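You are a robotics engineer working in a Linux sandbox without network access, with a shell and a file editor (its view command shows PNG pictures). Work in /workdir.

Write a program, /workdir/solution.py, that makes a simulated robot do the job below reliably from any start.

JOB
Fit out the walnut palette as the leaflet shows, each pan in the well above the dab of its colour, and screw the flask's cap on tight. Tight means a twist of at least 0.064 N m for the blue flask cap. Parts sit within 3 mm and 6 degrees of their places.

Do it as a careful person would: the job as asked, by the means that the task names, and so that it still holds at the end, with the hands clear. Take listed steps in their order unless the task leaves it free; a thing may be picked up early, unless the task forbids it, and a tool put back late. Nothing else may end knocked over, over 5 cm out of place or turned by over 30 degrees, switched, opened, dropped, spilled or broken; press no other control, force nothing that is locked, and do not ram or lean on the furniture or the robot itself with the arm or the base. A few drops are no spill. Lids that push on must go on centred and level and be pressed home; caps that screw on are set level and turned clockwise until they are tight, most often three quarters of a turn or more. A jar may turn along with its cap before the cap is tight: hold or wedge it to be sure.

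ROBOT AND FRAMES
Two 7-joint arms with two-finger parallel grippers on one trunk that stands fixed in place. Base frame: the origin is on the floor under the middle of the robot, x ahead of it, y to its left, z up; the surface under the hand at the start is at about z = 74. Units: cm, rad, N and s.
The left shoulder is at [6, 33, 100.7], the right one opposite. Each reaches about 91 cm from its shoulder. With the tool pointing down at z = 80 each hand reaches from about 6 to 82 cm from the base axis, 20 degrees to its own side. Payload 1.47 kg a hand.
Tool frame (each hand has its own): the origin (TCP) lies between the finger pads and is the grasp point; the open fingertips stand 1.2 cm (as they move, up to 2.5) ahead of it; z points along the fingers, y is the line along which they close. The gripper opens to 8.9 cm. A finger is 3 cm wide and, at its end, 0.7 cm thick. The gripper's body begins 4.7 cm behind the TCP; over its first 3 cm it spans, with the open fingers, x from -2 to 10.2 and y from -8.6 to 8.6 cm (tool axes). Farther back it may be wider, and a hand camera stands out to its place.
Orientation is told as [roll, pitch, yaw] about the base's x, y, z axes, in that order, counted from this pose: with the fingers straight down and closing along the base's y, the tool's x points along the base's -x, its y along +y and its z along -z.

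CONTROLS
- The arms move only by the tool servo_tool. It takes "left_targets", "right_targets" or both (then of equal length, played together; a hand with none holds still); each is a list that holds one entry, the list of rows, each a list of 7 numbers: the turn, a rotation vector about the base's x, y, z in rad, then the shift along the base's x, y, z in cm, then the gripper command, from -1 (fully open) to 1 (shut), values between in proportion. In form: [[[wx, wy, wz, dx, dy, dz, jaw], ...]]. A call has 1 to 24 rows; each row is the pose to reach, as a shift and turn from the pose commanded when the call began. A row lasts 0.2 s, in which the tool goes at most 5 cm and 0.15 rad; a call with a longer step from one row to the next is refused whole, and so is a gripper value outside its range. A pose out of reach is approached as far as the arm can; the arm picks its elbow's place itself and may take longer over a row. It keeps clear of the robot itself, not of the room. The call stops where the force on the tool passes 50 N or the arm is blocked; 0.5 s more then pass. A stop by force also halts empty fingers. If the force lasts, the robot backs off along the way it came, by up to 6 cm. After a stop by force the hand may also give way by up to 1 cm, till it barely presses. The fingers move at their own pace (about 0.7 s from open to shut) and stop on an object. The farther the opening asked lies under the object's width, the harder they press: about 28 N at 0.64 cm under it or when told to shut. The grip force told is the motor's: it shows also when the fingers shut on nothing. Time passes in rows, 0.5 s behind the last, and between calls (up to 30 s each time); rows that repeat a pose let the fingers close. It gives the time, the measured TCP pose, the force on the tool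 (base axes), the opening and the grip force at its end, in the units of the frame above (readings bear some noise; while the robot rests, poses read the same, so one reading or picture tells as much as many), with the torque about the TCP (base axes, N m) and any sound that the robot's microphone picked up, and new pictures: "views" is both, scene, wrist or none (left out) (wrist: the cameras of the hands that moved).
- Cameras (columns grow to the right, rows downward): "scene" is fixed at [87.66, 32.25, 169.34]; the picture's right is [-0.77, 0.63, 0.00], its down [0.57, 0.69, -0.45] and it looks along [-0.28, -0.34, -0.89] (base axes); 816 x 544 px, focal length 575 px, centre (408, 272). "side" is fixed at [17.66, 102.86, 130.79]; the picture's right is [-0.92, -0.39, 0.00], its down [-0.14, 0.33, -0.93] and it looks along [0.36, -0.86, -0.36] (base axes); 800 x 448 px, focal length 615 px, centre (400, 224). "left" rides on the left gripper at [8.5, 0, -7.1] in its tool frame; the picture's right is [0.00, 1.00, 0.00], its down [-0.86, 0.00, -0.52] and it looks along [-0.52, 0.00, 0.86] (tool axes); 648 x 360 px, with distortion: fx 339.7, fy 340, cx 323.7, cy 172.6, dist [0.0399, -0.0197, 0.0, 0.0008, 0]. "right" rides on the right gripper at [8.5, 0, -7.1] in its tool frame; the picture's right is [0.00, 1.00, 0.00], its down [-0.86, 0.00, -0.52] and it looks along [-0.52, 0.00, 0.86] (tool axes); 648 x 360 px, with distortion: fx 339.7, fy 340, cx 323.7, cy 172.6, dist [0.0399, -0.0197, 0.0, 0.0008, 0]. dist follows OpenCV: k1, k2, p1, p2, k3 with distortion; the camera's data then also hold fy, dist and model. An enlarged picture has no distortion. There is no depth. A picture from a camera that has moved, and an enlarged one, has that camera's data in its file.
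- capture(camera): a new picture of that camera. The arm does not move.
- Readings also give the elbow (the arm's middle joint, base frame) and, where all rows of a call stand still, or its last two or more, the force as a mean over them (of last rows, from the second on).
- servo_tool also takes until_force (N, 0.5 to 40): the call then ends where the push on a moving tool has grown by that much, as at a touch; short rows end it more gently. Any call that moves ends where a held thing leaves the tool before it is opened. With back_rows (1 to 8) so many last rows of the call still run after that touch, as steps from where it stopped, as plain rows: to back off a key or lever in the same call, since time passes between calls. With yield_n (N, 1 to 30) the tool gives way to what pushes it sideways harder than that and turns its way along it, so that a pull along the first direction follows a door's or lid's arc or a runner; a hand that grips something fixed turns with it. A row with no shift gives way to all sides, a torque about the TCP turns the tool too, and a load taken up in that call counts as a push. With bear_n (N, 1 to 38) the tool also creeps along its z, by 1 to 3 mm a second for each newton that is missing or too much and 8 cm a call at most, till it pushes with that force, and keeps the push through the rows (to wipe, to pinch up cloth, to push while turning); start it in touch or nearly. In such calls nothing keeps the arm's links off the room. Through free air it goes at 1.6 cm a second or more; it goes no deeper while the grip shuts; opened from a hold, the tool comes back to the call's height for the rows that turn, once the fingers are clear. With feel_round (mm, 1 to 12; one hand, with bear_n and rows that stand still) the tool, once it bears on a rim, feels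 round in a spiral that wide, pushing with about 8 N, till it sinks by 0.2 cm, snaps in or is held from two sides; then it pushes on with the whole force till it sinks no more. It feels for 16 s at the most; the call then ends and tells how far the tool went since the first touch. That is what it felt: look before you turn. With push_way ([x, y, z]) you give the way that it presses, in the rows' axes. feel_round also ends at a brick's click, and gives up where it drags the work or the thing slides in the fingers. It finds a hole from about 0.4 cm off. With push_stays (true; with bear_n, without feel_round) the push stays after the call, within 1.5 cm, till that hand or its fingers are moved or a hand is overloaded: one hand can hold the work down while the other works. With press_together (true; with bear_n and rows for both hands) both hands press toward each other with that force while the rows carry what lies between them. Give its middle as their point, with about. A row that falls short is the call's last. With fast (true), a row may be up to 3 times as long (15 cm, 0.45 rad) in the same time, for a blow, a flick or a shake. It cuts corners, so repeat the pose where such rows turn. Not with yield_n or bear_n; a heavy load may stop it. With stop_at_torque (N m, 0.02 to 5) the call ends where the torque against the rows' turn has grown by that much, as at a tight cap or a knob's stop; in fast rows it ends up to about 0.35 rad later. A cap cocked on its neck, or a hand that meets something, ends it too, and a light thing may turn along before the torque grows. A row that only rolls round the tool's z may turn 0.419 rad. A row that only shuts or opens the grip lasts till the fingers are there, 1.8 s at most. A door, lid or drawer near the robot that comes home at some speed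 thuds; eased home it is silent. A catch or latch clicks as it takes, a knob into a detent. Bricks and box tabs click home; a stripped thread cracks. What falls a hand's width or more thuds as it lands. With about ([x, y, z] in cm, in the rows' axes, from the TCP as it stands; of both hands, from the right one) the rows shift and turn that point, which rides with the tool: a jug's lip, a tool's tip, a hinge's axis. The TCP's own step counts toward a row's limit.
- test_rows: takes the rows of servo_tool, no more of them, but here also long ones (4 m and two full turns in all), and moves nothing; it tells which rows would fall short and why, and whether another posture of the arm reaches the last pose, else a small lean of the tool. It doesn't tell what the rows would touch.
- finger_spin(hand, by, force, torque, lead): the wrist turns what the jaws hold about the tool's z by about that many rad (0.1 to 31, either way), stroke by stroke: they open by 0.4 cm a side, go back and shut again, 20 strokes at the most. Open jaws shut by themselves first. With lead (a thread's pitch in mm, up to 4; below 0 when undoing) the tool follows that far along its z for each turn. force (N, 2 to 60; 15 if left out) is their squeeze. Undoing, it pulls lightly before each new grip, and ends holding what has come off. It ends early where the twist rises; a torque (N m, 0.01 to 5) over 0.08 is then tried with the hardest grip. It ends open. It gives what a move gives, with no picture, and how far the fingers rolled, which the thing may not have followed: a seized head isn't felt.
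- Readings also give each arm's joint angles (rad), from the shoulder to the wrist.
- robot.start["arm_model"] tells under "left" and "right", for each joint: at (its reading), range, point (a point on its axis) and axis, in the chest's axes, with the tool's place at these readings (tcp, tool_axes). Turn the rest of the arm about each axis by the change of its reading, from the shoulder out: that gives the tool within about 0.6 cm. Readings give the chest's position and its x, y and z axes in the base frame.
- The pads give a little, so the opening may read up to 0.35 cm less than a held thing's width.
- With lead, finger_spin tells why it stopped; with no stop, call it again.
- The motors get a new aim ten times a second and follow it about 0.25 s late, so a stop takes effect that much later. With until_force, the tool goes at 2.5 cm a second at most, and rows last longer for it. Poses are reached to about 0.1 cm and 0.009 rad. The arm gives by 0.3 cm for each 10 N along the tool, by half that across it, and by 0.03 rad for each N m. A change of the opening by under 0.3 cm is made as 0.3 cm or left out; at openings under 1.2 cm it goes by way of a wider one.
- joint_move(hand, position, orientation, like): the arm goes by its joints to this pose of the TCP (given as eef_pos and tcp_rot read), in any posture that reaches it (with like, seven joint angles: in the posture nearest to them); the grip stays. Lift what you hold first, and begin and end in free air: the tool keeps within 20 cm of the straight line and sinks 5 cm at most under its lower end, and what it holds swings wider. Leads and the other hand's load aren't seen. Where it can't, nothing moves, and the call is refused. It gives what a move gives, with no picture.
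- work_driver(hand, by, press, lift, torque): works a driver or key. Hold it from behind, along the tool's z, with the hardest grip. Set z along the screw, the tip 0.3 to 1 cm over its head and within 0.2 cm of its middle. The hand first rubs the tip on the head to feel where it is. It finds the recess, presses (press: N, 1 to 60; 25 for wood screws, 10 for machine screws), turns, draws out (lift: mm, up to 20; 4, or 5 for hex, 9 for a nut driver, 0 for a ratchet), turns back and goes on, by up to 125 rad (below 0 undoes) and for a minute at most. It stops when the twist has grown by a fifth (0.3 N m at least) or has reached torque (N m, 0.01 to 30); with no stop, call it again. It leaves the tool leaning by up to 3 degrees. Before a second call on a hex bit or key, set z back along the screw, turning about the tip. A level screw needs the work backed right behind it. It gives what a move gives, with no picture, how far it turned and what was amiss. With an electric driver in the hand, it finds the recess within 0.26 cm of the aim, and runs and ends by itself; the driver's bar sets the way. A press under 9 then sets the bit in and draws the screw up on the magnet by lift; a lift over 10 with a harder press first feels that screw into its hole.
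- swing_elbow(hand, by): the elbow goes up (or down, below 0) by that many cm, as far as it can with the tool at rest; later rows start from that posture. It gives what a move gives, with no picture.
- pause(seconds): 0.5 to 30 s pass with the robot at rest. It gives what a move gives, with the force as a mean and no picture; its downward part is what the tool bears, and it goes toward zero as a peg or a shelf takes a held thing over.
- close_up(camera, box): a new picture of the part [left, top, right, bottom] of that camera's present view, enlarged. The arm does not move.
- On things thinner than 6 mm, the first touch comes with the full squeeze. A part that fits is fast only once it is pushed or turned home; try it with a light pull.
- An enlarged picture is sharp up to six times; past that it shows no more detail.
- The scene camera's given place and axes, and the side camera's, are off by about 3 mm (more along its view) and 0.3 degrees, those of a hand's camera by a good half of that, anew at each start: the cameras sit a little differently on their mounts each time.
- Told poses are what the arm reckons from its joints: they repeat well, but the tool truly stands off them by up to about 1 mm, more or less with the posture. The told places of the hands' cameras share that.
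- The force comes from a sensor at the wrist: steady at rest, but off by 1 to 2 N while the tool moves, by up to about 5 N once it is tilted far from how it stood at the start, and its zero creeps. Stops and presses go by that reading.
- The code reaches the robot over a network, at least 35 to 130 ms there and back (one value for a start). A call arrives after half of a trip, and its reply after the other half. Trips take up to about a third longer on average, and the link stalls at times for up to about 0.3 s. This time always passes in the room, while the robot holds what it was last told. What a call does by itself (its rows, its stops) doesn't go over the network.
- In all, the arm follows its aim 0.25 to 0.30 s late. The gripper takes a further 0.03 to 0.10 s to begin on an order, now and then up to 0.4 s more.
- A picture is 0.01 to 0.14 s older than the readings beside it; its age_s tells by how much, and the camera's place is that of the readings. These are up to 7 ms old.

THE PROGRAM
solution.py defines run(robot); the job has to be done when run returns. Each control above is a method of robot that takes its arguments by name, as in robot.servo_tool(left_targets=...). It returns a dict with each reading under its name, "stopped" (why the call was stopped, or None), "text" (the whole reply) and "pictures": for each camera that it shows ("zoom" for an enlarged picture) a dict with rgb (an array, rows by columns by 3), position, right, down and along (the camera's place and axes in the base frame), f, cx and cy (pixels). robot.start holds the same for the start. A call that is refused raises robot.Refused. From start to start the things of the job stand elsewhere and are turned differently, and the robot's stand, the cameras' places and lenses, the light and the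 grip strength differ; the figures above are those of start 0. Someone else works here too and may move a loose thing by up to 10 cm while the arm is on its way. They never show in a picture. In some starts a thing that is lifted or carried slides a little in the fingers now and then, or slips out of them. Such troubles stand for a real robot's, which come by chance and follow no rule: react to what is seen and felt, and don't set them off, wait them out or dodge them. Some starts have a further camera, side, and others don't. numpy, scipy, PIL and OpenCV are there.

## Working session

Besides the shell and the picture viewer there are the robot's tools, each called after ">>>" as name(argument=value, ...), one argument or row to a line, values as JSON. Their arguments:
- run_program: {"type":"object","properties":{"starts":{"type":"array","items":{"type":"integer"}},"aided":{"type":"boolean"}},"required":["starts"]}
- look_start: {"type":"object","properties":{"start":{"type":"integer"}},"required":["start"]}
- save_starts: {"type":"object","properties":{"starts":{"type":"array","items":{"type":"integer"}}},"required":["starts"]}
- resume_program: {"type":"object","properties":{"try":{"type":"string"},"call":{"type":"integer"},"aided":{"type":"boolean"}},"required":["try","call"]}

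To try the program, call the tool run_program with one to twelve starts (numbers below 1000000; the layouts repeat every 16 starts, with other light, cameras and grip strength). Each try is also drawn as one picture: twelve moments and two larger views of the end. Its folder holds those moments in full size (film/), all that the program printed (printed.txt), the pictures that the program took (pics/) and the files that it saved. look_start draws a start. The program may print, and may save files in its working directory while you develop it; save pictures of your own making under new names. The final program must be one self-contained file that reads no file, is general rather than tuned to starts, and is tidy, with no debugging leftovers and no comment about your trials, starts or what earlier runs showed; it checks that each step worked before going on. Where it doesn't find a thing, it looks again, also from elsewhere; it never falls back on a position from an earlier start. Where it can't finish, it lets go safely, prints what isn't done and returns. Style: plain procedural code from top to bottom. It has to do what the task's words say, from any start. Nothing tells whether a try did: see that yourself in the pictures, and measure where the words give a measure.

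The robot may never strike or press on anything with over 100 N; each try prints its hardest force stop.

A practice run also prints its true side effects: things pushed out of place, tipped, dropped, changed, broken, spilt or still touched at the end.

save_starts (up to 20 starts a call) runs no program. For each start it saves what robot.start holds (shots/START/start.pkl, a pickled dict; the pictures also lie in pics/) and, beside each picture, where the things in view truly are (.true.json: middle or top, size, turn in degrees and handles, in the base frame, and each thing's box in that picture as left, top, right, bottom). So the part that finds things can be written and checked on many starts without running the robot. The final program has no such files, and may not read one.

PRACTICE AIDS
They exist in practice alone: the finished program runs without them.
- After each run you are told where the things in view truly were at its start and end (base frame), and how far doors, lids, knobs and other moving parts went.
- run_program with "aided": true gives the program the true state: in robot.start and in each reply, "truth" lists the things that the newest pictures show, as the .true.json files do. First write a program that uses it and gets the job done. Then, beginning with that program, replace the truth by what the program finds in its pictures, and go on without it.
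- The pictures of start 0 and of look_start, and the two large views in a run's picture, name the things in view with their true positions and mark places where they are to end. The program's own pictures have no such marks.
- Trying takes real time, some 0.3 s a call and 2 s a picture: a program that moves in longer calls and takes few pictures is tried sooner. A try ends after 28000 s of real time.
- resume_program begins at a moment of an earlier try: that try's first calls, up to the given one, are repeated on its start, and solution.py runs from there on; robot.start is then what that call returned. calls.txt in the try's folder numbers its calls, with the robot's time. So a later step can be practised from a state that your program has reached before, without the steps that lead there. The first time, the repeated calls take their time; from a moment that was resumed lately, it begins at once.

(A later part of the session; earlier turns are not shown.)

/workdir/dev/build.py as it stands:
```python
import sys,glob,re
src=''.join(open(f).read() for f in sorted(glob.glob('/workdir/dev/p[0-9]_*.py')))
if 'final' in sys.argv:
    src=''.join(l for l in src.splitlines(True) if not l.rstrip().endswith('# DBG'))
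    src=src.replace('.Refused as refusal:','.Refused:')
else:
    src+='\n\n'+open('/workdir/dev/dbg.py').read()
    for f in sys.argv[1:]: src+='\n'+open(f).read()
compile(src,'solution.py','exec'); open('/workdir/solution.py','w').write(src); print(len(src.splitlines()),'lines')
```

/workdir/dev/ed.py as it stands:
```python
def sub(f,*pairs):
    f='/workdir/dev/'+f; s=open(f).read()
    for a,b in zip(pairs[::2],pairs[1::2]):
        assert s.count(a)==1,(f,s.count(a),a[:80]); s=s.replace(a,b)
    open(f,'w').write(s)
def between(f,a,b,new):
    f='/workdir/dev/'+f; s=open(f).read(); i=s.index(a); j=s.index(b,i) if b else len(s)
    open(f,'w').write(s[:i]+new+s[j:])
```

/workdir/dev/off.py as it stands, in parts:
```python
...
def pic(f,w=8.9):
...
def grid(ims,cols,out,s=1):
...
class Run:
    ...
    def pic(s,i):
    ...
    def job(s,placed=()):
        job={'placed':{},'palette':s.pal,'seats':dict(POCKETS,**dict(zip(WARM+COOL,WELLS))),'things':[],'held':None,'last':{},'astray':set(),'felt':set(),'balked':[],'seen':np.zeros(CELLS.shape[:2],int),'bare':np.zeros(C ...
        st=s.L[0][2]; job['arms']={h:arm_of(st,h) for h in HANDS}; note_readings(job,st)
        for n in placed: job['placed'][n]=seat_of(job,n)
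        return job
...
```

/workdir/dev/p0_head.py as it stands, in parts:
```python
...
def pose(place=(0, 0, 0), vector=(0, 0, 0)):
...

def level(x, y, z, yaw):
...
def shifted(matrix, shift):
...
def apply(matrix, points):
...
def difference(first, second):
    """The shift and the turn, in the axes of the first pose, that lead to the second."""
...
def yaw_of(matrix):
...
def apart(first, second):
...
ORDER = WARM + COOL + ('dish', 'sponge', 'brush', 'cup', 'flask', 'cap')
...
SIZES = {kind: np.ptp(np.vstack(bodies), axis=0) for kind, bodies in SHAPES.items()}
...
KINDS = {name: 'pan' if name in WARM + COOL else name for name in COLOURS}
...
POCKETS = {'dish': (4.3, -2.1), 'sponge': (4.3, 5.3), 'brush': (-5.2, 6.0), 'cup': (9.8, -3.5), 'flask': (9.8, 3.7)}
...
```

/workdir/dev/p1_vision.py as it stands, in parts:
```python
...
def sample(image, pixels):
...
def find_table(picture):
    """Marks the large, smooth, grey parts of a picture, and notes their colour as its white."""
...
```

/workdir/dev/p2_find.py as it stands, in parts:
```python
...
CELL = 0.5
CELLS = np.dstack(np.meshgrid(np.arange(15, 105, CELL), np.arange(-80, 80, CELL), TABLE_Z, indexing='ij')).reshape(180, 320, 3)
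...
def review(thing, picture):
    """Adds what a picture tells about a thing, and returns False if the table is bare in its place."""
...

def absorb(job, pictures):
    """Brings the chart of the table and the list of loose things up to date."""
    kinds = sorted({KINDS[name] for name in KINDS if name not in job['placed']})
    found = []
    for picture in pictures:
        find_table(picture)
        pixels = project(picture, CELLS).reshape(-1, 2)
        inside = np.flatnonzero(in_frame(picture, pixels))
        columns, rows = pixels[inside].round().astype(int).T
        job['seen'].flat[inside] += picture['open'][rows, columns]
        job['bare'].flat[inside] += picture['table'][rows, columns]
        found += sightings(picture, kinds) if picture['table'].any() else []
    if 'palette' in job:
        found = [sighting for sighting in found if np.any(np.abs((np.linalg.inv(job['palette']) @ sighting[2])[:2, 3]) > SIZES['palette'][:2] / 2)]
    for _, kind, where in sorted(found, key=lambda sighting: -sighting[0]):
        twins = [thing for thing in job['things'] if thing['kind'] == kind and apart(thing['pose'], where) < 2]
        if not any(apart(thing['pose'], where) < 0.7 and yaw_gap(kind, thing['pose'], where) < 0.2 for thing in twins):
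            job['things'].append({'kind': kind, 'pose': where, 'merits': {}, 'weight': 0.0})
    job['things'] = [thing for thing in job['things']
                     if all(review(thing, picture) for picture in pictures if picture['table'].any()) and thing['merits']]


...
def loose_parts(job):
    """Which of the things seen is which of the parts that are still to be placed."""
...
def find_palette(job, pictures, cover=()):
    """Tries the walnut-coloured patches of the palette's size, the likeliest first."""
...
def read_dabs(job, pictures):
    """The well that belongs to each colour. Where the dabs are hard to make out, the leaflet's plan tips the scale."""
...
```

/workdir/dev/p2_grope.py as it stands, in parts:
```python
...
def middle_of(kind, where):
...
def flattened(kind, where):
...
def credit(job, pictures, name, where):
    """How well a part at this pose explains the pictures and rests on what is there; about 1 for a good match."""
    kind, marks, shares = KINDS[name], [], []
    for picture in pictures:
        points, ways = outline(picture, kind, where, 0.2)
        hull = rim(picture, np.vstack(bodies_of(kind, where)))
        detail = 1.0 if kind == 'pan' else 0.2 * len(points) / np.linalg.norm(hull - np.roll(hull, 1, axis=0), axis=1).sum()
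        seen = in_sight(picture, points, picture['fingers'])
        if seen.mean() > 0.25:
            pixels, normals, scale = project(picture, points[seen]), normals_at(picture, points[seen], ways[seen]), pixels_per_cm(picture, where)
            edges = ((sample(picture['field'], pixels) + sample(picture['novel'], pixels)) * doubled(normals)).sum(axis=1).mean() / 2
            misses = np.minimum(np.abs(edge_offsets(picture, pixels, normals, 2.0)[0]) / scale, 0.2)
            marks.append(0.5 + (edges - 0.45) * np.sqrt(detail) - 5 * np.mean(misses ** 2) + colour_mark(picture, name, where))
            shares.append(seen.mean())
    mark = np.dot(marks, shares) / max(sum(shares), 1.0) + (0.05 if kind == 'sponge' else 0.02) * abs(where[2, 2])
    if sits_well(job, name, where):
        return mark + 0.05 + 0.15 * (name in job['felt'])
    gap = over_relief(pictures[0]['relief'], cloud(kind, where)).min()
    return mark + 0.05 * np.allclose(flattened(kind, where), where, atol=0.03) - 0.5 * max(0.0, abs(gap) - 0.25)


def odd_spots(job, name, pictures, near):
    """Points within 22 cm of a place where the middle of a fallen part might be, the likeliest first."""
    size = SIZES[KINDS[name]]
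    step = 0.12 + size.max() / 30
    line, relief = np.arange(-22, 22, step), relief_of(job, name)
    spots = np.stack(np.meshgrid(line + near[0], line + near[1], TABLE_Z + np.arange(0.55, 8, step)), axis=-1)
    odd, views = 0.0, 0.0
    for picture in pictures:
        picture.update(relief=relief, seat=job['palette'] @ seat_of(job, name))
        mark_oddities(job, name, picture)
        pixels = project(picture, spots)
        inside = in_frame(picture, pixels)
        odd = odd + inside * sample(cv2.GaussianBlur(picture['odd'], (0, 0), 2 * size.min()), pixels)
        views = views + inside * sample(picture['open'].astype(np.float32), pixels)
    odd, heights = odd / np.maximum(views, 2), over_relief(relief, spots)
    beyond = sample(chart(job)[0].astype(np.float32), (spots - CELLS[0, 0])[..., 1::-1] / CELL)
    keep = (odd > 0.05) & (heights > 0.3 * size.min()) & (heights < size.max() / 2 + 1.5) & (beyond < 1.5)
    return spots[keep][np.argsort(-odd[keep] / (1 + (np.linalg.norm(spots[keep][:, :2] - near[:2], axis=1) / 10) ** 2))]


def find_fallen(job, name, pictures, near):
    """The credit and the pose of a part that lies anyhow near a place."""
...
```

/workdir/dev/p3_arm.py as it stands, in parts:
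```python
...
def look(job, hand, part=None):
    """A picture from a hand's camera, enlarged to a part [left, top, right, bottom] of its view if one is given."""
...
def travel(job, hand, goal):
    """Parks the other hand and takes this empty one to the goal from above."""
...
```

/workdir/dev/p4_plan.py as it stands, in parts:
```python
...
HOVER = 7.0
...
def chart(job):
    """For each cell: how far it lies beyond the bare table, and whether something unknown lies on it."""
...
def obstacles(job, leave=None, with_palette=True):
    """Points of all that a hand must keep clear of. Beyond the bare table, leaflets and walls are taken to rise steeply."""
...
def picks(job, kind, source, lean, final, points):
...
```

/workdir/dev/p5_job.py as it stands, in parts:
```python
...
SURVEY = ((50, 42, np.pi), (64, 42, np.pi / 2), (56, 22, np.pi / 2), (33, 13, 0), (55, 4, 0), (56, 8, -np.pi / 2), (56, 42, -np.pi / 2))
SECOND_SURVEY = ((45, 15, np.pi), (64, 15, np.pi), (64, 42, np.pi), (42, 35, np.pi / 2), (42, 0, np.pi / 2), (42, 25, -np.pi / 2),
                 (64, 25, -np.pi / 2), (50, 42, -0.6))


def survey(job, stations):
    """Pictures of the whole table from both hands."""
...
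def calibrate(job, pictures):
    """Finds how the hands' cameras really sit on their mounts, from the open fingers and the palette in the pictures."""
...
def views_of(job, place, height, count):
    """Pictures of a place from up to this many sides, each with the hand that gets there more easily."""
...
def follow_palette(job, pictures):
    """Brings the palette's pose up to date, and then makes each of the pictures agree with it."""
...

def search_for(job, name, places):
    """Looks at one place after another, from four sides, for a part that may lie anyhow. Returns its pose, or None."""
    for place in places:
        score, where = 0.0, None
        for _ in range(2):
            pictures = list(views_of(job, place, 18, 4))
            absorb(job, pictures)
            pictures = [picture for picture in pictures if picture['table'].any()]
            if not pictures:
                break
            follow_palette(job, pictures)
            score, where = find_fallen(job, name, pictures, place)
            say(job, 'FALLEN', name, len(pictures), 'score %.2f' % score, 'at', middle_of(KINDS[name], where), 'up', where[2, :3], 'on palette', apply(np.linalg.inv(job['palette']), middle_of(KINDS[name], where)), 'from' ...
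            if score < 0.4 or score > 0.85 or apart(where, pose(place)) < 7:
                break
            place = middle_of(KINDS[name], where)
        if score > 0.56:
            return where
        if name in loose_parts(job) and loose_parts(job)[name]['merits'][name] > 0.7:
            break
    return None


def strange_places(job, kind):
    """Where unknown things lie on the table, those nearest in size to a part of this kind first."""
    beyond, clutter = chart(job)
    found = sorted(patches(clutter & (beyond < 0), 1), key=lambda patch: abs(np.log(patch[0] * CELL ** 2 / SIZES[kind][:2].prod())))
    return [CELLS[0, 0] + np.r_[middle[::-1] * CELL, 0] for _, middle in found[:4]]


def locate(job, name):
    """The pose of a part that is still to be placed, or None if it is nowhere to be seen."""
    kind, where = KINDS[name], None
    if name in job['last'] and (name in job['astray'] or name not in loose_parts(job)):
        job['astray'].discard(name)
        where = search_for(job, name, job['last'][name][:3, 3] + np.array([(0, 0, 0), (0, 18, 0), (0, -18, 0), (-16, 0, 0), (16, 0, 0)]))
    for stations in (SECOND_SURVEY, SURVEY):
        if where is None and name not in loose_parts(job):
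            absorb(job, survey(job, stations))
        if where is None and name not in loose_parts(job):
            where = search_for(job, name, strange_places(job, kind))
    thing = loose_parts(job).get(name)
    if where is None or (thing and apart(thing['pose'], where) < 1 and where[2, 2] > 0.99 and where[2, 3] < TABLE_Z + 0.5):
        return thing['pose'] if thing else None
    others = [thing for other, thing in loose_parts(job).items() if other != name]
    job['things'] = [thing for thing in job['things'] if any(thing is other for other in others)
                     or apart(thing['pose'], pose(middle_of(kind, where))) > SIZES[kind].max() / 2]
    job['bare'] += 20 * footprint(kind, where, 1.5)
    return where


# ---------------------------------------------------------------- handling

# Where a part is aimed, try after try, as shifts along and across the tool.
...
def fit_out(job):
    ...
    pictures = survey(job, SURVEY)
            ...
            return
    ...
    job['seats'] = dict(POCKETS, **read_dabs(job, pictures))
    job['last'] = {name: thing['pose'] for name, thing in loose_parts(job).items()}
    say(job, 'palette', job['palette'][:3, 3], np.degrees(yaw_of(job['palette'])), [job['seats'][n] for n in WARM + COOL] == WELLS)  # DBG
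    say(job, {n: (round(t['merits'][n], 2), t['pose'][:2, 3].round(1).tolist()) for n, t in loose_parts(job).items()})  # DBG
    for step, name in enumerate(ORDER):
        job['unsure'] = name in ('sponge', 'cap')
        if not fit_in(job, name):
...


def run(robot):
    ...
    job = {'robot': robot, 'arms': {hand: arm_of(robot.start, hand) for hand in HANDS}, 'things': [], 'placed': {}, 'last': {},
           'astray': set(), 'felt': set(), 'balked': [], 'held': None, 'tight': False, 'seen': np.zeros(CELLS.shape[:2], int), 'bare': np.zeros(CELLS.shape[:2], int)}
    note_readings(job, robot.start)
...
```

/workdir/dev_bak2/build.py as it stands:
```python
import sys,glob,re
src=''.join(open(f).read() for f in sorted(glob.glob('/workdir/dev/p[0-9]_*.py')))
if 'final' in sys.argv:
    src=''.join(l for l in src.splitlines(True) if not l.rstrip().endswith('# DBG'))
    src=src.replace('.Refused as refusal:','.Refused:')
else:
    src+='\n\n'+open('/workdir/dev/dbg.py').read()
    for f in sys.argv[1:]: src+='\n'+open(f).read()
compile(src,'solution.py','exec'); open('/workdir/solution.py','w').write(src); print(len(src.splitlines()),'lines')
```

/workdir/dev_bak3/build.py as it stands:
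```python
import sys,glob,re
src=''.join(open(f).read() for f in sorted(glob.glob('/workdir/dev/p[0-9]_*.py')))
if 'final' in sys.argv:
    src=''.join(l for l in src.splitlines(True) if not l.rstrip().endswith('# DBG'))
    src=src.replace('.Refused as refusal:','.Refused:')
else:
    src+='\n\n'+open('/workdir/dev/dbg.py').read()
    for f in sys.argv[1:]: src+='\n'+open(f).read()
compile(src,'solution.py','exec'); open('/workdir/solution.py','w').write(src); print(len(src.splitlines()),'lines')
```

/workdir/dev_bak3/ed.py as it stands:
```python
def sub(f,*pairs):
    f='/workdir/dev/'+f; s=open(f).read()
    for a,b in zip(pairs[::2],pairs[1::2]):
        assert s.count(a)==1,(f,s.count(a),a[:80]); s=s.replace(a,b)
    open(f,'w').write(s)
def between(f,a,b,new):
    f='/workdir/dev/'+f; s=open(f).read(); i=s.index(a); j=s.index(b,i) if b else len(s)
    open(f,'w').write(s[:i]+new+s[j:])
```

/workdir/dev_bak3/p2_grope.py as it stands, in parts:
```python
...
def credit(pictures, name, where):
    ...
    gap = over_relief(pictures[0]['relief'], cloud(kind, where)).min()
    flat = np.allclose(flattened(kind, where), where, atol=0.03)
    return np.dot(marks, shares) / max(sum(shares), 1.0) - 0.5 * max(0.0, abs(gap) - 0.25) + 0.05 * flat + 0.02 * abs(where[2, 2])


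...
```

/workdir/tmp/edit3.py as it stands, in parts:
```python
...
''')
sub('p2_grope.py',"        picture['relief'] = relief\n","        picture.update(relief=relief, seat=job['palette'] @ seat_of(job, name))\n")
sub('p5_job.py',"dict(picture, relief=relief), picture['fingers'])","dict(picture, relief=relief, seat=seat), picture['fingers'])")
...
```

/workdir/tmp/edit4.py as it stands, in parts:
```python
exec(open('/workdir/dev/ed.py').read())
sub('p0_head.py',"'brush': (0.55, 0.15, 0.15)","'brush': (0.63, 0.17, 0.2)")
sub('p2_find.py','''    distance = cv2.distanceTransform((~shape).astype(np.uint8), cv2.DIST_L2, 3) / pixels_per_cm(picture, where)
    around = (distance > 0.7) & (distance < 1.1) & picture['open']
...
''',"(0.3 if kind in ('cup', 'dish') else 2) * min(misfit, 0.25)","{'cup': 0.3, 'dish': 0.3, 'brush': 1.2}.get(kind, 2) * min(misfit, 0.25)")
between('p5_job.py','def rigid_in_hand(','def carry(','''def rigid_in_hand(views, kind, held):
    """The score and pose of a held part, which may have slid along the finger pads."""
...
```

View /workdir/tmp/o.png

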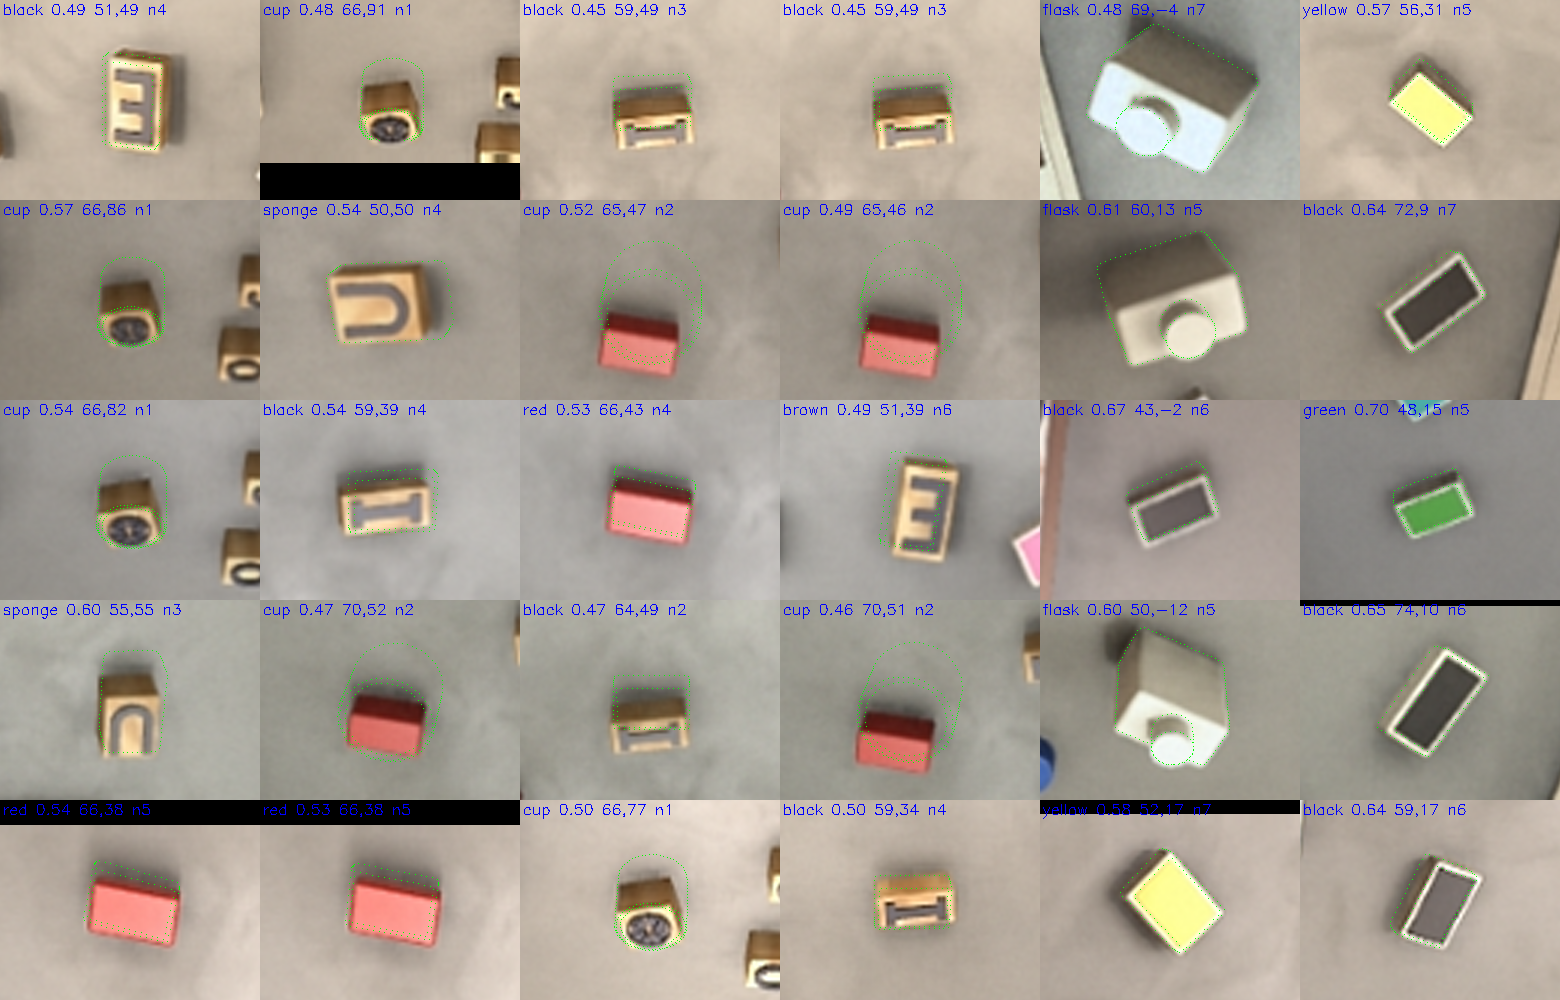

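```bash
cd /workdir && cat > dev/exp3.py <<'E'
def fit_out(job):
    pictures = survey(job, SURVEY)
    find_palette(job, pictures); calibrate(job, pictures); absorb(job, pictures)
    job['seats'] = dict(POCKETS, **read_dabs(job, pictures))
    say(job, 'palette', job['palette'][:3, 3], np.degrees(yaw_of(job['palette'])))
    LP = loose_parts(job)
    ph = sorted([t for t in job['things'] if all(apart(t['pose'], u['pose']) > 1.7 for u in LP.values()) and t['pose'][1, 3] < 60], key=lambda t: -max(t['merits'].values()))
    done = []
    for t in ph:
        if len(done) >= 7 or any(u['kind'] == t['kind'] and apart(u['pose'], t['pose']) < 2 for u in done) or t['kind'] not in ('pan', 'sponge', 'cup', 'flask', 'cap'): continue
        done.append(t); name = max(t['merits'], key=t['merits'].get)
        points = obstacles(job); points = points[np.linalg.norm(points[:, :2] - t['pose'][:2, 3], axis=1) > 4]
        ps = sorted(picks(job, t['kind'], t['pose'], 0.0, True, points), key=lambda p: p['cost'])
        if not ps: continue
        if travel(job, ps[0]['hand'], shifted(t['pose'] @ ps[0]['take'], (0, 0, HOVER))):
            p = look(job, ps[0]['hand']); find_table(p); u = dict(t, weight=0.0); review(u, p)
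            say(job, 'PHANTOM', name, t['pose'][:2, 3], 'survey %.2f close %.2f' % (t['merits'][name], u['merits'][name]), 'moved %.2f' % apart(u['pose'], t['pose']))
    place = np.mean([t['pose'][:3, 3] for t in done], axis=0)
    pictures = list(views_of(job, place, 18, 4)); absorb(job, pictures)
    for name in ('red', 'black', 'brown', 'yellow', 'sponge', 'cup', 'cap', 'flask'):
        keep = job['things']; true = LP[name]; job['things'] = [dict(true, merits={name: 5}) if t is true else t for t in keep]
        score, where = find_fallen(job, name, pictures, place); job['things'] = keep
        far = [(c, w) for _, c, w in job['all'] if apart(w, true['pose']) > 4][:1]
        say(job, 'CREDIT', name, len(pictures), ['%.2f' % c for c, w in far], [middle_of(KINDS[name], w) for c, w in far])
E
python3 dev/build.py dev/exp3.py; cat > tmp/e8.py <<'E'
exec(open('/workdir/dev/off.py').read())
def say(*a): pass
import collections
D=collections.defaultdict(list)
for r in sys.argv[1:]:
    R=Run(r); src={}
    for l in R.txt:
        w=l.split()
        if len(w)>3 and w[2]=='hover':
            i=int(w[0][1:]); name=w[3]; tr=[t for t in R.L[i][2].get('truth') or [] if (t['name'].split()[0] if 'pan' in t['name'] else t['name'].split()[-1])==name]
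            p=R.pic(i); find_table(p)
            if name=='cap': W=level(*p['tool'][:2,3],74,0)
            elif tr: W=level(*tr[0]['centre'][:2],74,np.radians(tr[0]['yaw']))
            else: continue
            u={'kind':KINDS[name],'pose':W,'merits':{},'weight':0.0}; review(u,p); D[name].append(round(float(u['merits'].get(name,-1)),2))
for n,v in D.items(): print(n,sorted(v))
E
timeout 500 python3 tmp/e8.py 016_start15 016_start14 016_start10 016_start6 016_start19 016_start7 016_start8 016_start12 015_start0 015_start2 015_start3 015_start5 015_start11 014_start1 014_start13 014_start4
```

```text
1729 lines
purple [0.65, 0.73, 0.76, 0.77, 0.79, 0.79, 0.79, 0.8, 0.8, 0.81, 0.81, 0.81, 0.82, 0.83, 0.84, 0.87, 0.87, 0.87, 0.88, 0.88, 0.88, 0.9]
pink [0.63, 0.67, 0.73, 0.73, 0.76, 0.77, 0.77, 0.79, 0.8, 0.81, 0.83, 0.83, 0.85, 0.85, 0.85, 0.86, 0.86, 0.89, 0.9, 0.92]
red [0.66, 0.69, 0.7, 0.79, 0.79, 0.8, 0.82, 0.82, 0.86, 0.86, 0.86, 0.86, 0.88, 0.89, 0.91, 0.91, 0.93, 0.94]
orange [0.54, 0.64, 0.65, 0.67, 0.73, 0.73, 0.76, 0.76, 0.77, 0.79, 0.8, 0.82, 0.82, 0.82, 0.83, 0.83, 0.85, 0.85, 0.85, 0.87]
yellow [0.56, 0.58, 0.69, 0.69, 0.71, 0.71, 0.76, 0.79, 0.79, 0.79, 0.8, 0.81, 0.82, 0.83, 0.83, 0.85, 0.9, 0.9, 0.91]
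black [-1.0, 0.76, 0.77, 0.78, 0.78, 0.79, 0.8, 0.81, 0.82, 0.82, 0.82, 0.84, 0.84, 0.84, 0.85, 0.85, 0.86, 0.89]
brown [0.72, 0.75, 0.75, 0.76, 0.77, 0.78, 0.78, 0.78, 0.79, 0.83, 0.84, 0.85, 0.86, 0.86, 0.86, 0.87, 0.87, 0.87, 0.89, 0.91]
blue [0.78, 0.78, 0.8, 0.8, 0.8, 0.8, 0.81, 0.83, 0.83, 0.84, 0.84, 0.84, 0.86, 0.86, 0.88, 0.89, 0.9, 0.91, 0.93]
teal [0.69, 0.71, 0.74, 0.74, 0.78, 0.8, 0.81, 0.82, 0.83, 0.83, 0.84, 0.86, 0.87, 0.87, 0.89, 0.91]
green [0.74, 0.74, 0.77, 0.77, 0.8, 0.81, 0.81, 0.82, 0.83, 0.83, 0.84, 0.85, 0.86, 0.86, 0.87, 0.87, 0.89, 0.91]
dish [0.82, 0.84, 0.85, 0.86, 0.86, 0.87, 0.88, 0.89, 0.89, 0.89, 0.9, 0.9, 0.9, 0.9, 0.91, 0.91, 0.92, 0.92, 0.92, 0.92]
sponge [0.61, 0.65, 0.66, 0.75, 0.77, 0.78, 0.78, 0.78, 0.79, 0.8, 0.8, 0.8, 0.85, 0.86, 0.87, 0.87, 0.88, 0.88, 0.89, 0.9, 0.9, 0.92]
brush [0.69, 0.71, 0.72, 0.72, 0.73, 0.74, 0.74, 0.74, 0.77, 0.77, 0.78, 0.78, 0.79, 0.79, 0.8, 0.8, 0.81, 0.81, 0.82, 0.82, 0.82, 0.85, 0.87, 0.89]
cup [0.59, 0.7, 0.7, 0.71, 0.73, 0.73, 0.74, 0.74, 0.74, 0.75, 0.77, 0.78, 0.78, 0.79, 0.81, 0.82]
flask [0.55, 0.57, 0.62, 0.64, 0.65, 0.67, 0.67, 0.71, 0.71, 0.71, 0.72, 0.72, 0.72, 0.74, 0.76, 0.76, 0.76, 0.77, 0.78, 0.8, 0.86]
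cap [0.7, 0.76, 0.77, 0.8, 0.8, 0.82, 0.82, 0.83, 0.83, 0.83, 0.85, 0.85, 0.86, 0.87, 0.87, 0.88, 0.89, 0.91, 0.91, 0.92]
```

>>> run_program(
  starts=[8,9,13,15],
  aided=true,
)

```text
start 8: the program ran to its end; ended at 185 s after 82 calls; force stops 0; side effects: none; picture: runs/017_start8/film.png
truly, at the start (base frame, cm): walnut palette middle [54.6, -11.1, 75.0], turned -89.0 degrees; yellow whole pan middle [52.3, 17.7, 74.6], turned -41.0 degrees; orange whole pan middle [63.0, 9.8, 74.6], turned 85.0 degrees; red whole pan middle [74.9, 21.7, 74.6], turned 132.0 degrees; pink whole pan middle [38.5, -5.2, 74.6], turned 24.0 degrees; purple whole pan middle [66.0, 23.3, 74.6], turned -142.0 degrees; green whole pan middle [39.8, -12.5, 74.6], turned -45.0 degrees; teal whole pan middle [55.6, 11.0, 74.6], turned -88.0 degrees; blue whole pan middle [30.0, 19.7, 74.6], turned 118.0 degrees; brown whole pan middle [48.4, 9.4, 74.6], turned -45.0 degrees; black whole pan middle [59.0, 17.6, 74.6], turned 72.0 degrees; china mixing dish middle [41.8, -41.8, 74.7], turned 41.0 degrees; blotting sponge middle [48.6, -32.7, 75.1], turned -94.0 degrees; steel water cup middle [71.4, -40.3, 75.6], turned -146.0 degrees; water flask middle [69.3, -28.1, 77.2], turned 36.0 degrees; travel brush middle [70.5, -9.3, 74.6], turned 119.0 degrees
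truly, at the end (base frame, cm): walnut palette middle [54.6, -11.1, 75.0], turned -89.0 degrees; yellow whole pan middle [52.3, 17.7, 74.6], turned -41.0 degrees; orange whole pan middle [63.0, 9.8, 74.6], turned 85.0 degrees; red whole pan middle [74.9, 21.7, 74.6], turned 132.0 degrees; pink whole pan middle [38.5, -5.2, 74.6], turned 24.0 degrees; purple whole pan middle [66.0, 23.3, 74.6], turned -142.0 degrees; green whole pan middle [39.8, -12.5, 74.6], turned -45.0 degrees; teal whole pan middle [55.6, 11.0, 74.6], turned -88.0 degrees; blue whole pan middle [30.0, 19.7, 74.6], turned 118.0 degrees; brown whole pan middle [48.4, 9.4, 74.6], turned -45.0 degrees; black whole pan middle [59.0, 17.6, 74.6], turned 72.0 degrees; china mixing dish middle [41.8, -41.8, 74.7], turned 41.0 degrees; blotting sponge middle [48.6, -32.7, 75.1], turned -94.0 degrees; steel water cup middle [71.4, -40.3, 75.6], turned -146.0 degrees; water flask middle [69.3, -28.1, 77.2], turned 36.0 degrees; travel brush middle [70.5, -9.3, 74.6], turned 119.0 degrees

start 9: the program ran to its end; ended at 184 s after 82 calls; force stops 0; side effects: none; picture: runs/017_start9/film.png
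truly, at the start (base frame, cm): walnut palette middle [56.0, -6.7, 75.0], turned -89.0 degrees; yellow whole pan middle [69.2, 6.1, 74.6], turned -18.0 degrees; orange whole pan middle [57.8, 10.8, 74.6], turned 46.0 degrees; red whole pan middle [57.9, 22.2, 74.6], turned 40.0 degrees; pink whole pan middle [50.2, 34.0, 74.6], turned -150.0 degrees; purple whole pan middle [32.3, 15.5, 74.6], turned 99.0 degrees; green whole pan middle [48.4, 15.4, 74.6], turned -156.0 degrees; teal whole pan middle [42.3, 14.4, 74.6], turned 124.0 degrees; blue whole pan middle [38.4, 20.6, 74.6], turned -150.0 degrees; brown whole pan middle [35.6, -6.7, 74.6], turned -100.0 degrees; black whole pan middle [43.3, -2.2, 74.6], turned 116.0 degrees; china mixing dish middle [57.9, -30.0, 74.7], turned -162.0 degrees; blotting sponge middle [77.0, -28.0, 75.1], turned -157.0 degrees; steel water cup middle [68.6, -41.2, 75.6], turned -142.0 degrees; water flask middle [40.7, -28.3, 77.2], turned -129.0 degrees; travel brush middle [67.9, -16.9, 74.6], turned 103.0 degrees
truly, at the end (base frame, cm): walnut palette middle [56.0, -6.7, 75.0], turned -89.0 degrees; yellow whole pan middle [69.2, 6.1, 74.6], turned -18.0 degrees; orange whole pan middle [57.8, 10.8, 74.6], turned 46.0 degrees; red whole pan middle [57.9, 22.2, 74.6], turned 40.0 degrees; pink whole pan middle [50.2, 34.0, 74.6], turned -150.0 degrees; purple whole pan middle [32.3, 15.5, 74.6], turned 99.0 degrees; green whole pan middle [48.4, 15.4, 74.6], turned -156.0 degrees; teal whole pan middle [42.3, 14.4, 74.6], turned 124.0 degrees; blue whole pan middle [38.4, 20.6, 74.6], turned -150.0 degrees; brown whole pan middle [35.6, -6.7, 74.6], turned -100.0 degrees; black whole pan middle [43.3, -2.2, 74.6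], turned 116.0 degrees; china mixing dish middle [57.9, -30.0, 74.7], turned -162.0 degrees; blotting sponge middle [77.0, -28.0, 75.1], turned -157.0 degrees; steel water cup middle [68.6, -41.2, 75.6], turned -142.0 degrees; water flask middle [40.7, -28.3, 77.2], turned -129.0 degrees; travel brush middle [67.9, -16.9, 74.6], turned 103.0 degrees

start 13: the program ran to its end; ended at 182 s after 80 calls; force stops 0; side effects: none; picture: runs/017_start13/film.png
truly, at the start (base frame, cm): walnut palette middle [60.6, -11.9, 75.0], turned 173.0 degrees; yellow whole pan middle [37.0, 16.7, 74.6], turned 33.0 degrees; orange whole pan middle [64.6, 12.9, 74.6], turned -79.0 degrees; red whole pan middle [68.0, 5.1, 74.6], turned 83.0 degrees; pink whole pan middle [60.1, 1.4, 74.6], turned -118.0 degrees; purple whole pan middle [50.7, 11.3, 74.6], turned 28.0 degrees; green whole pan middle [47.9, -27.2, 74.6], turned -106.0 degrees; teal whole pan middle [56.3, 16.4, 74.6], turned 90.0 degrees; blue whole pan middle [75.3, 11.6, 74.6], turned -119.0 degrees; brown whole pan middle [43.7, -0.2, 74.6], turned 95.0 degrees; black whole pan middle [31.6, 3.8, 74.6], turned -31.0 degrees; china mixing dish middle [37.5, -19.9, 74.7], turned -14.0 degrees; blotting sponge middle [58.1, -50.5, 75.1], turned 70.0 degrees; steel water cup middle [29.9, -35.2, 75.6], turned 40.0 degrees; water flask middle [49.5, -55.3, 77.2], turned 49.0 degrees; travel brush middle [56.6, -35.0, 74.6], turned -136.0 degrees
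truly, at the end (base frame, cm): walnut palette middle [60.6, -11.9, 75.0], turned 173.0 degrees; yellow whole pan middle [37.0, 16.7, 74.6], turned 33.0 degrees; orange whole pan middle [64.6, 12.9, 74.6], turned -79.0 degrees; red whole pan middle [68.0, 5.1, 74.6], turned 83.0 degrees; pink whole pan middle [60.1, 1.4, 74.6], turned -118.0 degrees; purple whole pan middle [50.7, 11.3, 74.6], turned 28.0 degrees; green whole pan middle [47.9, -27.2, 74.6], turned -106.0 degrees; teal whole pan middle [56.3, 16.4, 74.6], turned 90.0 degrees; blue whole pan middle [75.3, 11.6, 74.6], turned -119.0 degrees; brown whole pan middle [43.7, -0.2, 74.6], turned 95.0 degrees; black whole pan middle [31.6, 3.8, 74.6], turned -31.0 degrees; china mixing dish middle [37.5, -19.9, 74.7], turned -14.0 degrees; blotting sponge middle [58.1, -50.5, 75.1], turned 70.0 degrees; steel water cup middle [29.9, -35.2, 75.6], turned 40.0 degrees; water flask middle [49.5, -55.3, 77.2], turned 49.0 degrees; travel brush middle [56.6, -35.0, 74.6], turned -136.0 degrees

start 15: the program ran to its end; ended at 184 s after 80 calls; force stops 0; side effects: none; picture: runs/017_start15/film.png
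truly, at the start (base frame, cm): walnut palette middle [47.8, -10.8, 75.0], turned 164.0 degrees; yellow whole pan middle [58.0, 26.4, 74.6], turned 73.0 degrees; orange whole pan middle [48.4, 8.6, 74.6], turned -157.0 degrees; red whole pan middle [54.2, 4.9, 74.6], turned 88.0 degrees; pink whole pan middle [60.4, 18.3, 74.6], turned -129.0 degrees; purple whole pan middle [68.6, -2.6, 74.6], turned -125.0 degrees; green whole pan middle [75.8, 8.4, 74.6], turned -125.0 degrees; teal whole pan middle [35.9, 18.2, 74.6], turned 123.0 degrees; blue whole pan middle [65.7, -14.7, 74.6], turned -145.0 degrees; brown whole pan middle [43.9, 6.0, 74.6], turned -29.0 degrees; black whole pan middle [61.7, 8.4, 74.6], turned -120.0 degrees; china mixing dish middle [71.8, -10.3, 74.7], turned -6.0 degrees; blotting sponge middle [47.5, -38.0, 75.1], turned -89.0 degrees; steel water cup middle [69.7, -32.7, 75.6], turned 163.0 degrees; water flask middle [65.7, -24.7, 77.2], turned 176.0 degrees; travel brush middle [64.3, -49.8, 74.6], turned -33.0 degrees
truly, at the end (base frame, cm): walnut palette middle [47.8, -10.8, 75.0], turned 164.0 degrees; yellow whole pan middle [58.0, 26.4, 74.6], turned 73.0 degrees; orange whole pan middle [48.4, 8.6, 74.6], turned -157.0 degrees; red whole pan middle [54.2, 4.9, 74.6], turned 88.0 degrees; pink whole pan middle [60.4, 18.3, 74.6], turned -129.0 degrees; purple whole pan middle [68.6, -2.6, 74.6], turned -125.0 degrees; green whole pan middle [75.8, 8.4, 74.6], turned -125.0 degrees; teal whole pan middle [35.9, 18.2, 74.6], turned 123.0 degrees; blue whole pan middle [65.7, -14.7, 74.6], turned -145.0 degrees; brown whole pan middle [43.9, 6.0, 74.6], turned -29.0 degrees; black whole pan middle [61.7, 8.4, 74.6], turned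 -120.0 degrees; china mixing dish middle [71.8, -10.3, 74.7], turned -6.0 degrees; blotting sponge middle [47.5, -38.0, 75.1], turned -89.0 degrees; steel water cup middle [69.7, -32.7, 75.6], turned 163.0 degrees; water flask middle [65.7, -24.7, 77.2], turned 176.0 degrees; travel brush middle [64.3, -49.8, 74.6], turned -33.0 degrees
```

```bash
cd /workdir && grep -h -E "PHANTOM|CREDIT|Trace|Error" runs/017_start*/printed.txt | sed -E 's/ +/ /g; s/array//' | cut -c1-110
```

```text
[36 96] PHANTOM sponge [50.308 36.138] survey 0.59 close 0.45 moved 0.53
[40 100] PHANTOM black [58.131 36.498] survey 0.42 close 0.27 moved 0.06
[44 106] PHANTOM brown [59.282 30.604] survey 0.38 close 0.29 moved 0.24
[48 110] PHANTOM cup [58.188 37.551] survey 0.38 close 0.26 moved 0.00
[52 116] PHANTOM cup [49.811 35.282] survey 0.37 close 0.23 moved 0.00
[56 120] PHANTOM black [51.273 27.563] survey 0.37 close 0.47 moved 0.31
[58 122] PHANTOM brown [51.993 29.51 ] survey 0.37 close 0.29 moved 0.48
[78 148] CREDIT red 4 ['0.69'] [([59.353, 30.03 , 74.95 ])]
[78 148] CREDIT black 4 ['0.71'] [([59.372, 30.017, 74.951])]
[78 148] CREDIT brown 4 ['0.72'] [([59.353, 30.03 , 74.95 ])]
[78 148] CREDIT yellow 4 ['0.68'] [([59.353, 30.03 , 74.95 ])]
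[78 148] CREDIT sponge 4 ['0.79'] [([50.361, 35.52 , 75.1 ])]
[78 148] CREDIT cup 4 ['0.62'] [([53.912, 47.32 , 76.147])]
[78 148] CREDIT cap 4 ['0.66'] [([50.665, 36.536, 75.25 ])]
[78 148] CREDIT flask 4 ['0.55'] [([54.199, 48.707, 77.337])]
[36 95] PHANTOM black [56.219 33.716] survey 0.49 close 0.43 moved 0.63
[40 101] PHANTOM red [71.444 38.966] survey 0.49 close 0.34 moved 0.61
[44 107] PHANTOM sponge [55.39 40.494] survey 0.47 close 0.46 moved 0.22
[48 112] PHANTOM black [64.371 34.685] survey 0.43 close 0.62 moved 0.57
[52 118] PHANTOM cup [62.966 41.852] survey 0.43 close 0.26 moved 0.00
[54 119] PHANTOM yellow [63.314 41.715] survey 0.40 close 0.06 moved 0.18
[58 124] PHANTOM cup [70.895 38.842] survey 0.36 close 0.24 moved 0.00
[78 151] CREDIT red 4 ['0.68'] [([64.286, 35.063, 74.951])]
[78 151] CREDIT black 4 ['0.73'] [([63.221, 41.576, 75.225])]
[78 151] CREDIT brown 4 ['0.71'] [([64.286, 35.063, 74.951])]
[78 151] CREDIT yellow 4 ['0.67'] [([64.286, 35.063, 74.951])]
[78 151] CREDIT sponge 4 ['0.73'] [([55.419, 40.567, 75.323])]
[78 151] CREDIT cup 4 ['0.35'] [([63.11 , 41.126, 75.888])]
[78 151] CREDIT cap 4 ['0.68'] [([71.639, 38.918, 75.352])]
[78 151] CREDIT flask 4 ['0.45'] [([59.603, 54.307, 76.655])]
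[36 92] PHANTOM red [66.511 38.829] survey 0.52 close 0.34 moved 0.62
[40 96] PHANTOM cup [58.383 42.061] survey 0.44 close 0.28 moved 0.00
[44 102] PHANTOM black [51.428 33.75 ] survey 0.43 close 0.39 moved 0.58
[48 107] PHANTOM black [59.438 34.675] survey 0.42 close 0.62 moved 0.58
[52 113] PHANTOM sponge [50.486 40.573] survey 0.40 close 0.47 moved 0.16
[56 117] PHANTOM cup [51.681 34.663] survey 0.40 close 0.24 moved 0.00
[60 123] PHANTOM cup [66.227 38.695] survey 0.39 close 0.22 moved 0.00
[80 152] CREDIT red 4 ['0.73'] [([66.373, 39.033, 75.364])]
[80 152] CREDIT black 4 ['0.76'] [([59.366, 34.973, 75.171])]
[80 152] CREDIT brown 4 ['0.77'] [([59.348, 35.013, 74.902])]
[80 152] CREDIT yellow 4 ['0.73'] [([59.348, 35.013, 74.902])]
[80 152] CREDIT sponge 4 ['0.78'] [([50.413, 40.554, 75.1 ])]
[80 152] CREDIT cup 4 ['0.36'] [([51.462, 33.434, 75.6 ])]
[80 152] CREDIT cap 4 ['0.62'] [([65.998, 39.163, 75.245])]
[80 152] CREDIT flask 4 ['0.44'] [([54.416, 51.023, 77.2 ])]
[36 93] PHANTOM red [66.449 44.047] survey 0.56 close 0.45 moved 0.32
[40 99] PHANTOM black [51.471 38.616] survey 0.49 close 0.36 moved 0.60
[44 104] PHANTOM black [59.311 39.812] survey 0.47 close 0.46 moved 0.69
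[48 110] PHANTOM sponge [50.561 45.622] survey 0.47 close 0.42 moved 0.17
[52 116] PHANTOM cup [58.779 46.168] survey 0.41 close 0.30 moved 0.00
[56 121] PHANTOM cup [51.753 39.155] survey 0.40 close 0.22 moved 0.00
[60 126] PHANTOM sponge [58.042 46.823] survey 0.39 close 0.22 moved 0.00
[80 152] CREDIT red 4 ['0.70'] [([59.445, 40.134, 74.95 ])]
[80 152] CREDIT black 4 ['0.72'] [([59.445, 40.134, 74.95 ])]
[80 152] CREDIT brown 4 ['0.73'] [([59.445, 40.134, 74.95 ])]
[80 152] CREDIT yellow 4 ['0.69'] [([59.445, 40.134, 74.95 ])]
[80 152] CREDIT sponge 4 ['0.76'] [([50.447, 45.67 , 75.1 ])]
[80 152] CREDIT cup 4 ['0.52'] [([54.447, 57.047, 76.315])]
[80 152] CREDIT cap 4 ['0.65'] [([51.244, 39.243, 75.496])]
[80 152] CREDIT flask 4 ['0.46'] [([54.474, 56.172, 77.2 ])]
```

```bash
cd /workdir && cat > tmp/edit5.py <<'E'
exec(open('/workdir/dev/ed.py').read())
sub('p2_find.py','''def absorb(job, pictures):''','''def near_stranger(job, place, margin):
    """Whether something that is not of the kit lies within this margin of a place."""
    return np.any(np.linalg.norm(CELLS[job['strangers']][:, :2] - place[:2], axis=1) < margin)


def absorb(job, pictures):''',
'''    if 'palette' in job:
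        found = [sighting for sighting in found if np.any(np.abs((np.linalg.inv(job['palette']) @ sighting[2])[:2, 3]) > SIZES['palette'][:2] / 2)]
    for _, kind, where in sorted(found, key=lambda sighting: -sighting[0]):
''','''    job['strangers'] &= job['bare'] == 0
    for _, kind, where in sorted(found, key=lambda sighting: -sighting[0]):
        if np.all(np.abs(difference(job['palette'], where)[:2]) < SIZES['palette'][:2] / 2) or near_stranger(job, where[:3, 3], 1.7):
            continue
''')
sub('p2_grope.py','''    return mark + 0.05 * np.allclose(flattened(kind, where), where, atol=0.03) - 0.5 * max(0.0, abs(gap) - 0.25)
''','''    flat = np.allclose(flattened(kind, where), where, atol=0.03)
    return mark + 0.05 * flat - 0.5 * max(0.0, abs(gap) - 0.25) - 0.3 * near_stranger(job, middle_of(kind, where), 0.4)
''',
'''    beyond = sample(chart(job)[0].astype(np.float32), (spots - CELLS[0, 0])[..., 1::-1] / CELL)
    keep = (odd > 0.05) & (heights > 0.3 * size.min()) & (heights < size.max() / 2 + 1.5) & (beyond < 1.5)
''','''    taken = sample(((chart(job)[0] > 1.5) | job['strangers']).astype(np.float32), (spots - CELLS[0, 0])[..., 1::-1] / CELL)
    keep = (odd > 0.05) & (heights > 0.3 * size.min()) & (heights < size.max() / 2 + 1.5) & (taken < 0.5)
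''')
between('p5_job.py','def search_for(','def strange_places(','''def search_for(job, name, places, least):
    """Looks at one place after another for a part that may lie anyhow. Returns its pose if that has the least credit asked."""
    best = (least, None)
    for place in places:
        for _ in range(2):
            pictures = list(views_of(job, place, 18, 4))
            absorb(job, pictures)
            pictures = [picture for picture in pictures if picture['table'].any()]
            if not pictures:
                break
            follow_palette(job, pictures)
            score, where = find_fallen(job, name, pictures, place)
            say(job, 'FALLEN', name, len(pictures), 'score %.2f' % score, 'at', middle_of(KINDS[name], where), 'up', where[2, :3], 'on palette', apply(np.linalg.inv(job['palette']), middle_of(KINDS[name], where)), 'from', place)  # DBG
            best = (score, where) if score > best[0] else best
            if score < 0.4 or score > 0.85 or apart(where, pose(place)) < 7:
                break
            place = middle_of(KINDS[name], where)
        thing = loose_parts(job).get(name)
        if best[0] > max(least, 0.72) or (thing and thing['merits'][name] > 0.7):
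            break
    return best[1]


''')
sub('p5_job.py','''        where = search_for(job, name, job['last'][name][:3, 3] + np.array([(0, 0, 0), (0, 18, 0), (0, -18, 0), (-16, 0, 0), (16, 0, 0)]))
''','''        where = search_for(job, name, job['last'][name][:3, 3] + ROUND_ABOUT, 0.56)
''',"search_for(job, name, strange_places(job, kind))","search_for(job, name, strange_places(job, kind), 0.8)",
'''                 (64, 25, -np.pi / 2), (50, 42, -0.6))
''','''                 (64, 25, -np.pi / 2), (50, 42, -0.6))
ROUND_ABOUT = ((0, 0, 0), (0, 18, 0), (0, -18, 0), (-16, 0, 0), (16, 0, 0))
''',
'''# ---------------------------------------------------------------- handling
''','''def take_stock(job):
    """Finds every part, with a closer look where another thing resembles it, and notes all other things as strangers."""
    for name in ORDER:
        parts = loose_parts(job)
        others = [thing for thing in job['things'] if all(apart(thing['pose'], part['pose']) > 1.7 for part in parts.values())]
        rival = max(others, key=lambda thing: thing['merits'].get(name, 0), default=None)
        if name in parts and rival and rival['merits'].get(name, 0) > parts[name]['merits'][name] - 0.12:
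            say(job, 'RIVAL', name, parts[name]['merits'][name], rival['merits'][name])  # DBG
            for thing in (parts[name], rival):
                absorb(job, list(views_of(job, thing['pose'][:3, 3], 14, 2)))
        where = locate(job, name)
        if where is not None:
            job['last'][name] = where
    job['things'] = list(loose_parts(job).values())
    job['strangers'] = grey_opening(chart(job)[1], 4)


# ---------------------------------------------------------------- handling
''',
'''    job['last'] = {name: thing['pose'] for name, thing in loose_parts(job).items()}
''','',
'''    for step, name in enumerate(ORDER):
''','''    take_stock(job)
    for step, name in enumerate(ORDER):
''',
''' 'seen': np.zeros(CELLS.shape[:2], int), 'bare': np.zeros(CELLS.shape[:2], int)}''','''
           'seen': np.zeros(CELLS.shape[:2], int), 'bare': np.zeros(CELLS.shape[:2], int), 'strangers': np.zeros(CELLS.shape[:2], bool)}''')
s=open('/workdir/dev/off.py').read().replace("'felt':set(),","'felt':set(),'strangers':np.zeros(CELLS.shape[:2],bool),"); open('/workdir/dev/off.py','w').write(s)
E
python3 tmp/edit5.py && cat > tmp/e9.py <<'E'
exec(open('/workdir/dev/off.py').read())
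cv2.setNumThreads(1)
def say(*a): pass
ims=[]
for r in sys.argv[1:]:
    R=Run(r); job=R.job(); absorb(job,[R.pic(i) for i in R.first]); LP=loose_parts(job)
    job['things']=list(LP.values()); job['strangers']=grey_opening(chart(job)[1],4); print(job['strangers'].dtype)
    im=np.dstack([job['strangers']*255,(job['bare']>0)*120,(chart(job)[0]>1.5)*150]).astype(np.uint8)
    ps=[R.pic(i) for i in sorted(R.P)[-4:]]; absorb(job,ps); print(r,len(job['things']))
    im2=np.dstack([job['strangers']*255,(job['bare']>0)*120,(chart(job)[0]>1.5)*150]).astype(np.uint8); ims+=[im[::-1,::-1],im2[::-1,::-1]]
    place=np.array([58,38,74.])
    for name in ('red','black','sponge','cap'):
        c,W=find_fallen(job,name,ps,place); far=[(round(float(c),2),middle_of(KINDS[name],w).round(1).tolist()) for _,c,w in job['all'] if apart(w,LP[name]['pose'])>4][:1]; print('  ',name,far,flush=True)
grid(ims,2,'tmp/o.png',2)
E
timeout 570 python3 tmp/e9.py 017_start8 017_start13
```

```text
bool
017_start8 18
   red [(0.44, [58.2, 40.6, 75.0])]
   black [(0.49, [58.2, 40.6, 75.0])]
   sponge [(0.3, [49.1, 41.3, 75.1])]
   cap [(0.33, [66.0, 39.2, 74.9])]
bool
017_start13 16
   red [(0.35, [58.5, 38.6, 75.3])]
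   black [(0.33, [58.5, 38.6, 75.3])]
   sponge [(0.24, [52.5, 40.6, 75.7])]
   cap [(0.25, [65.8, 33.9, 75.2])]
```

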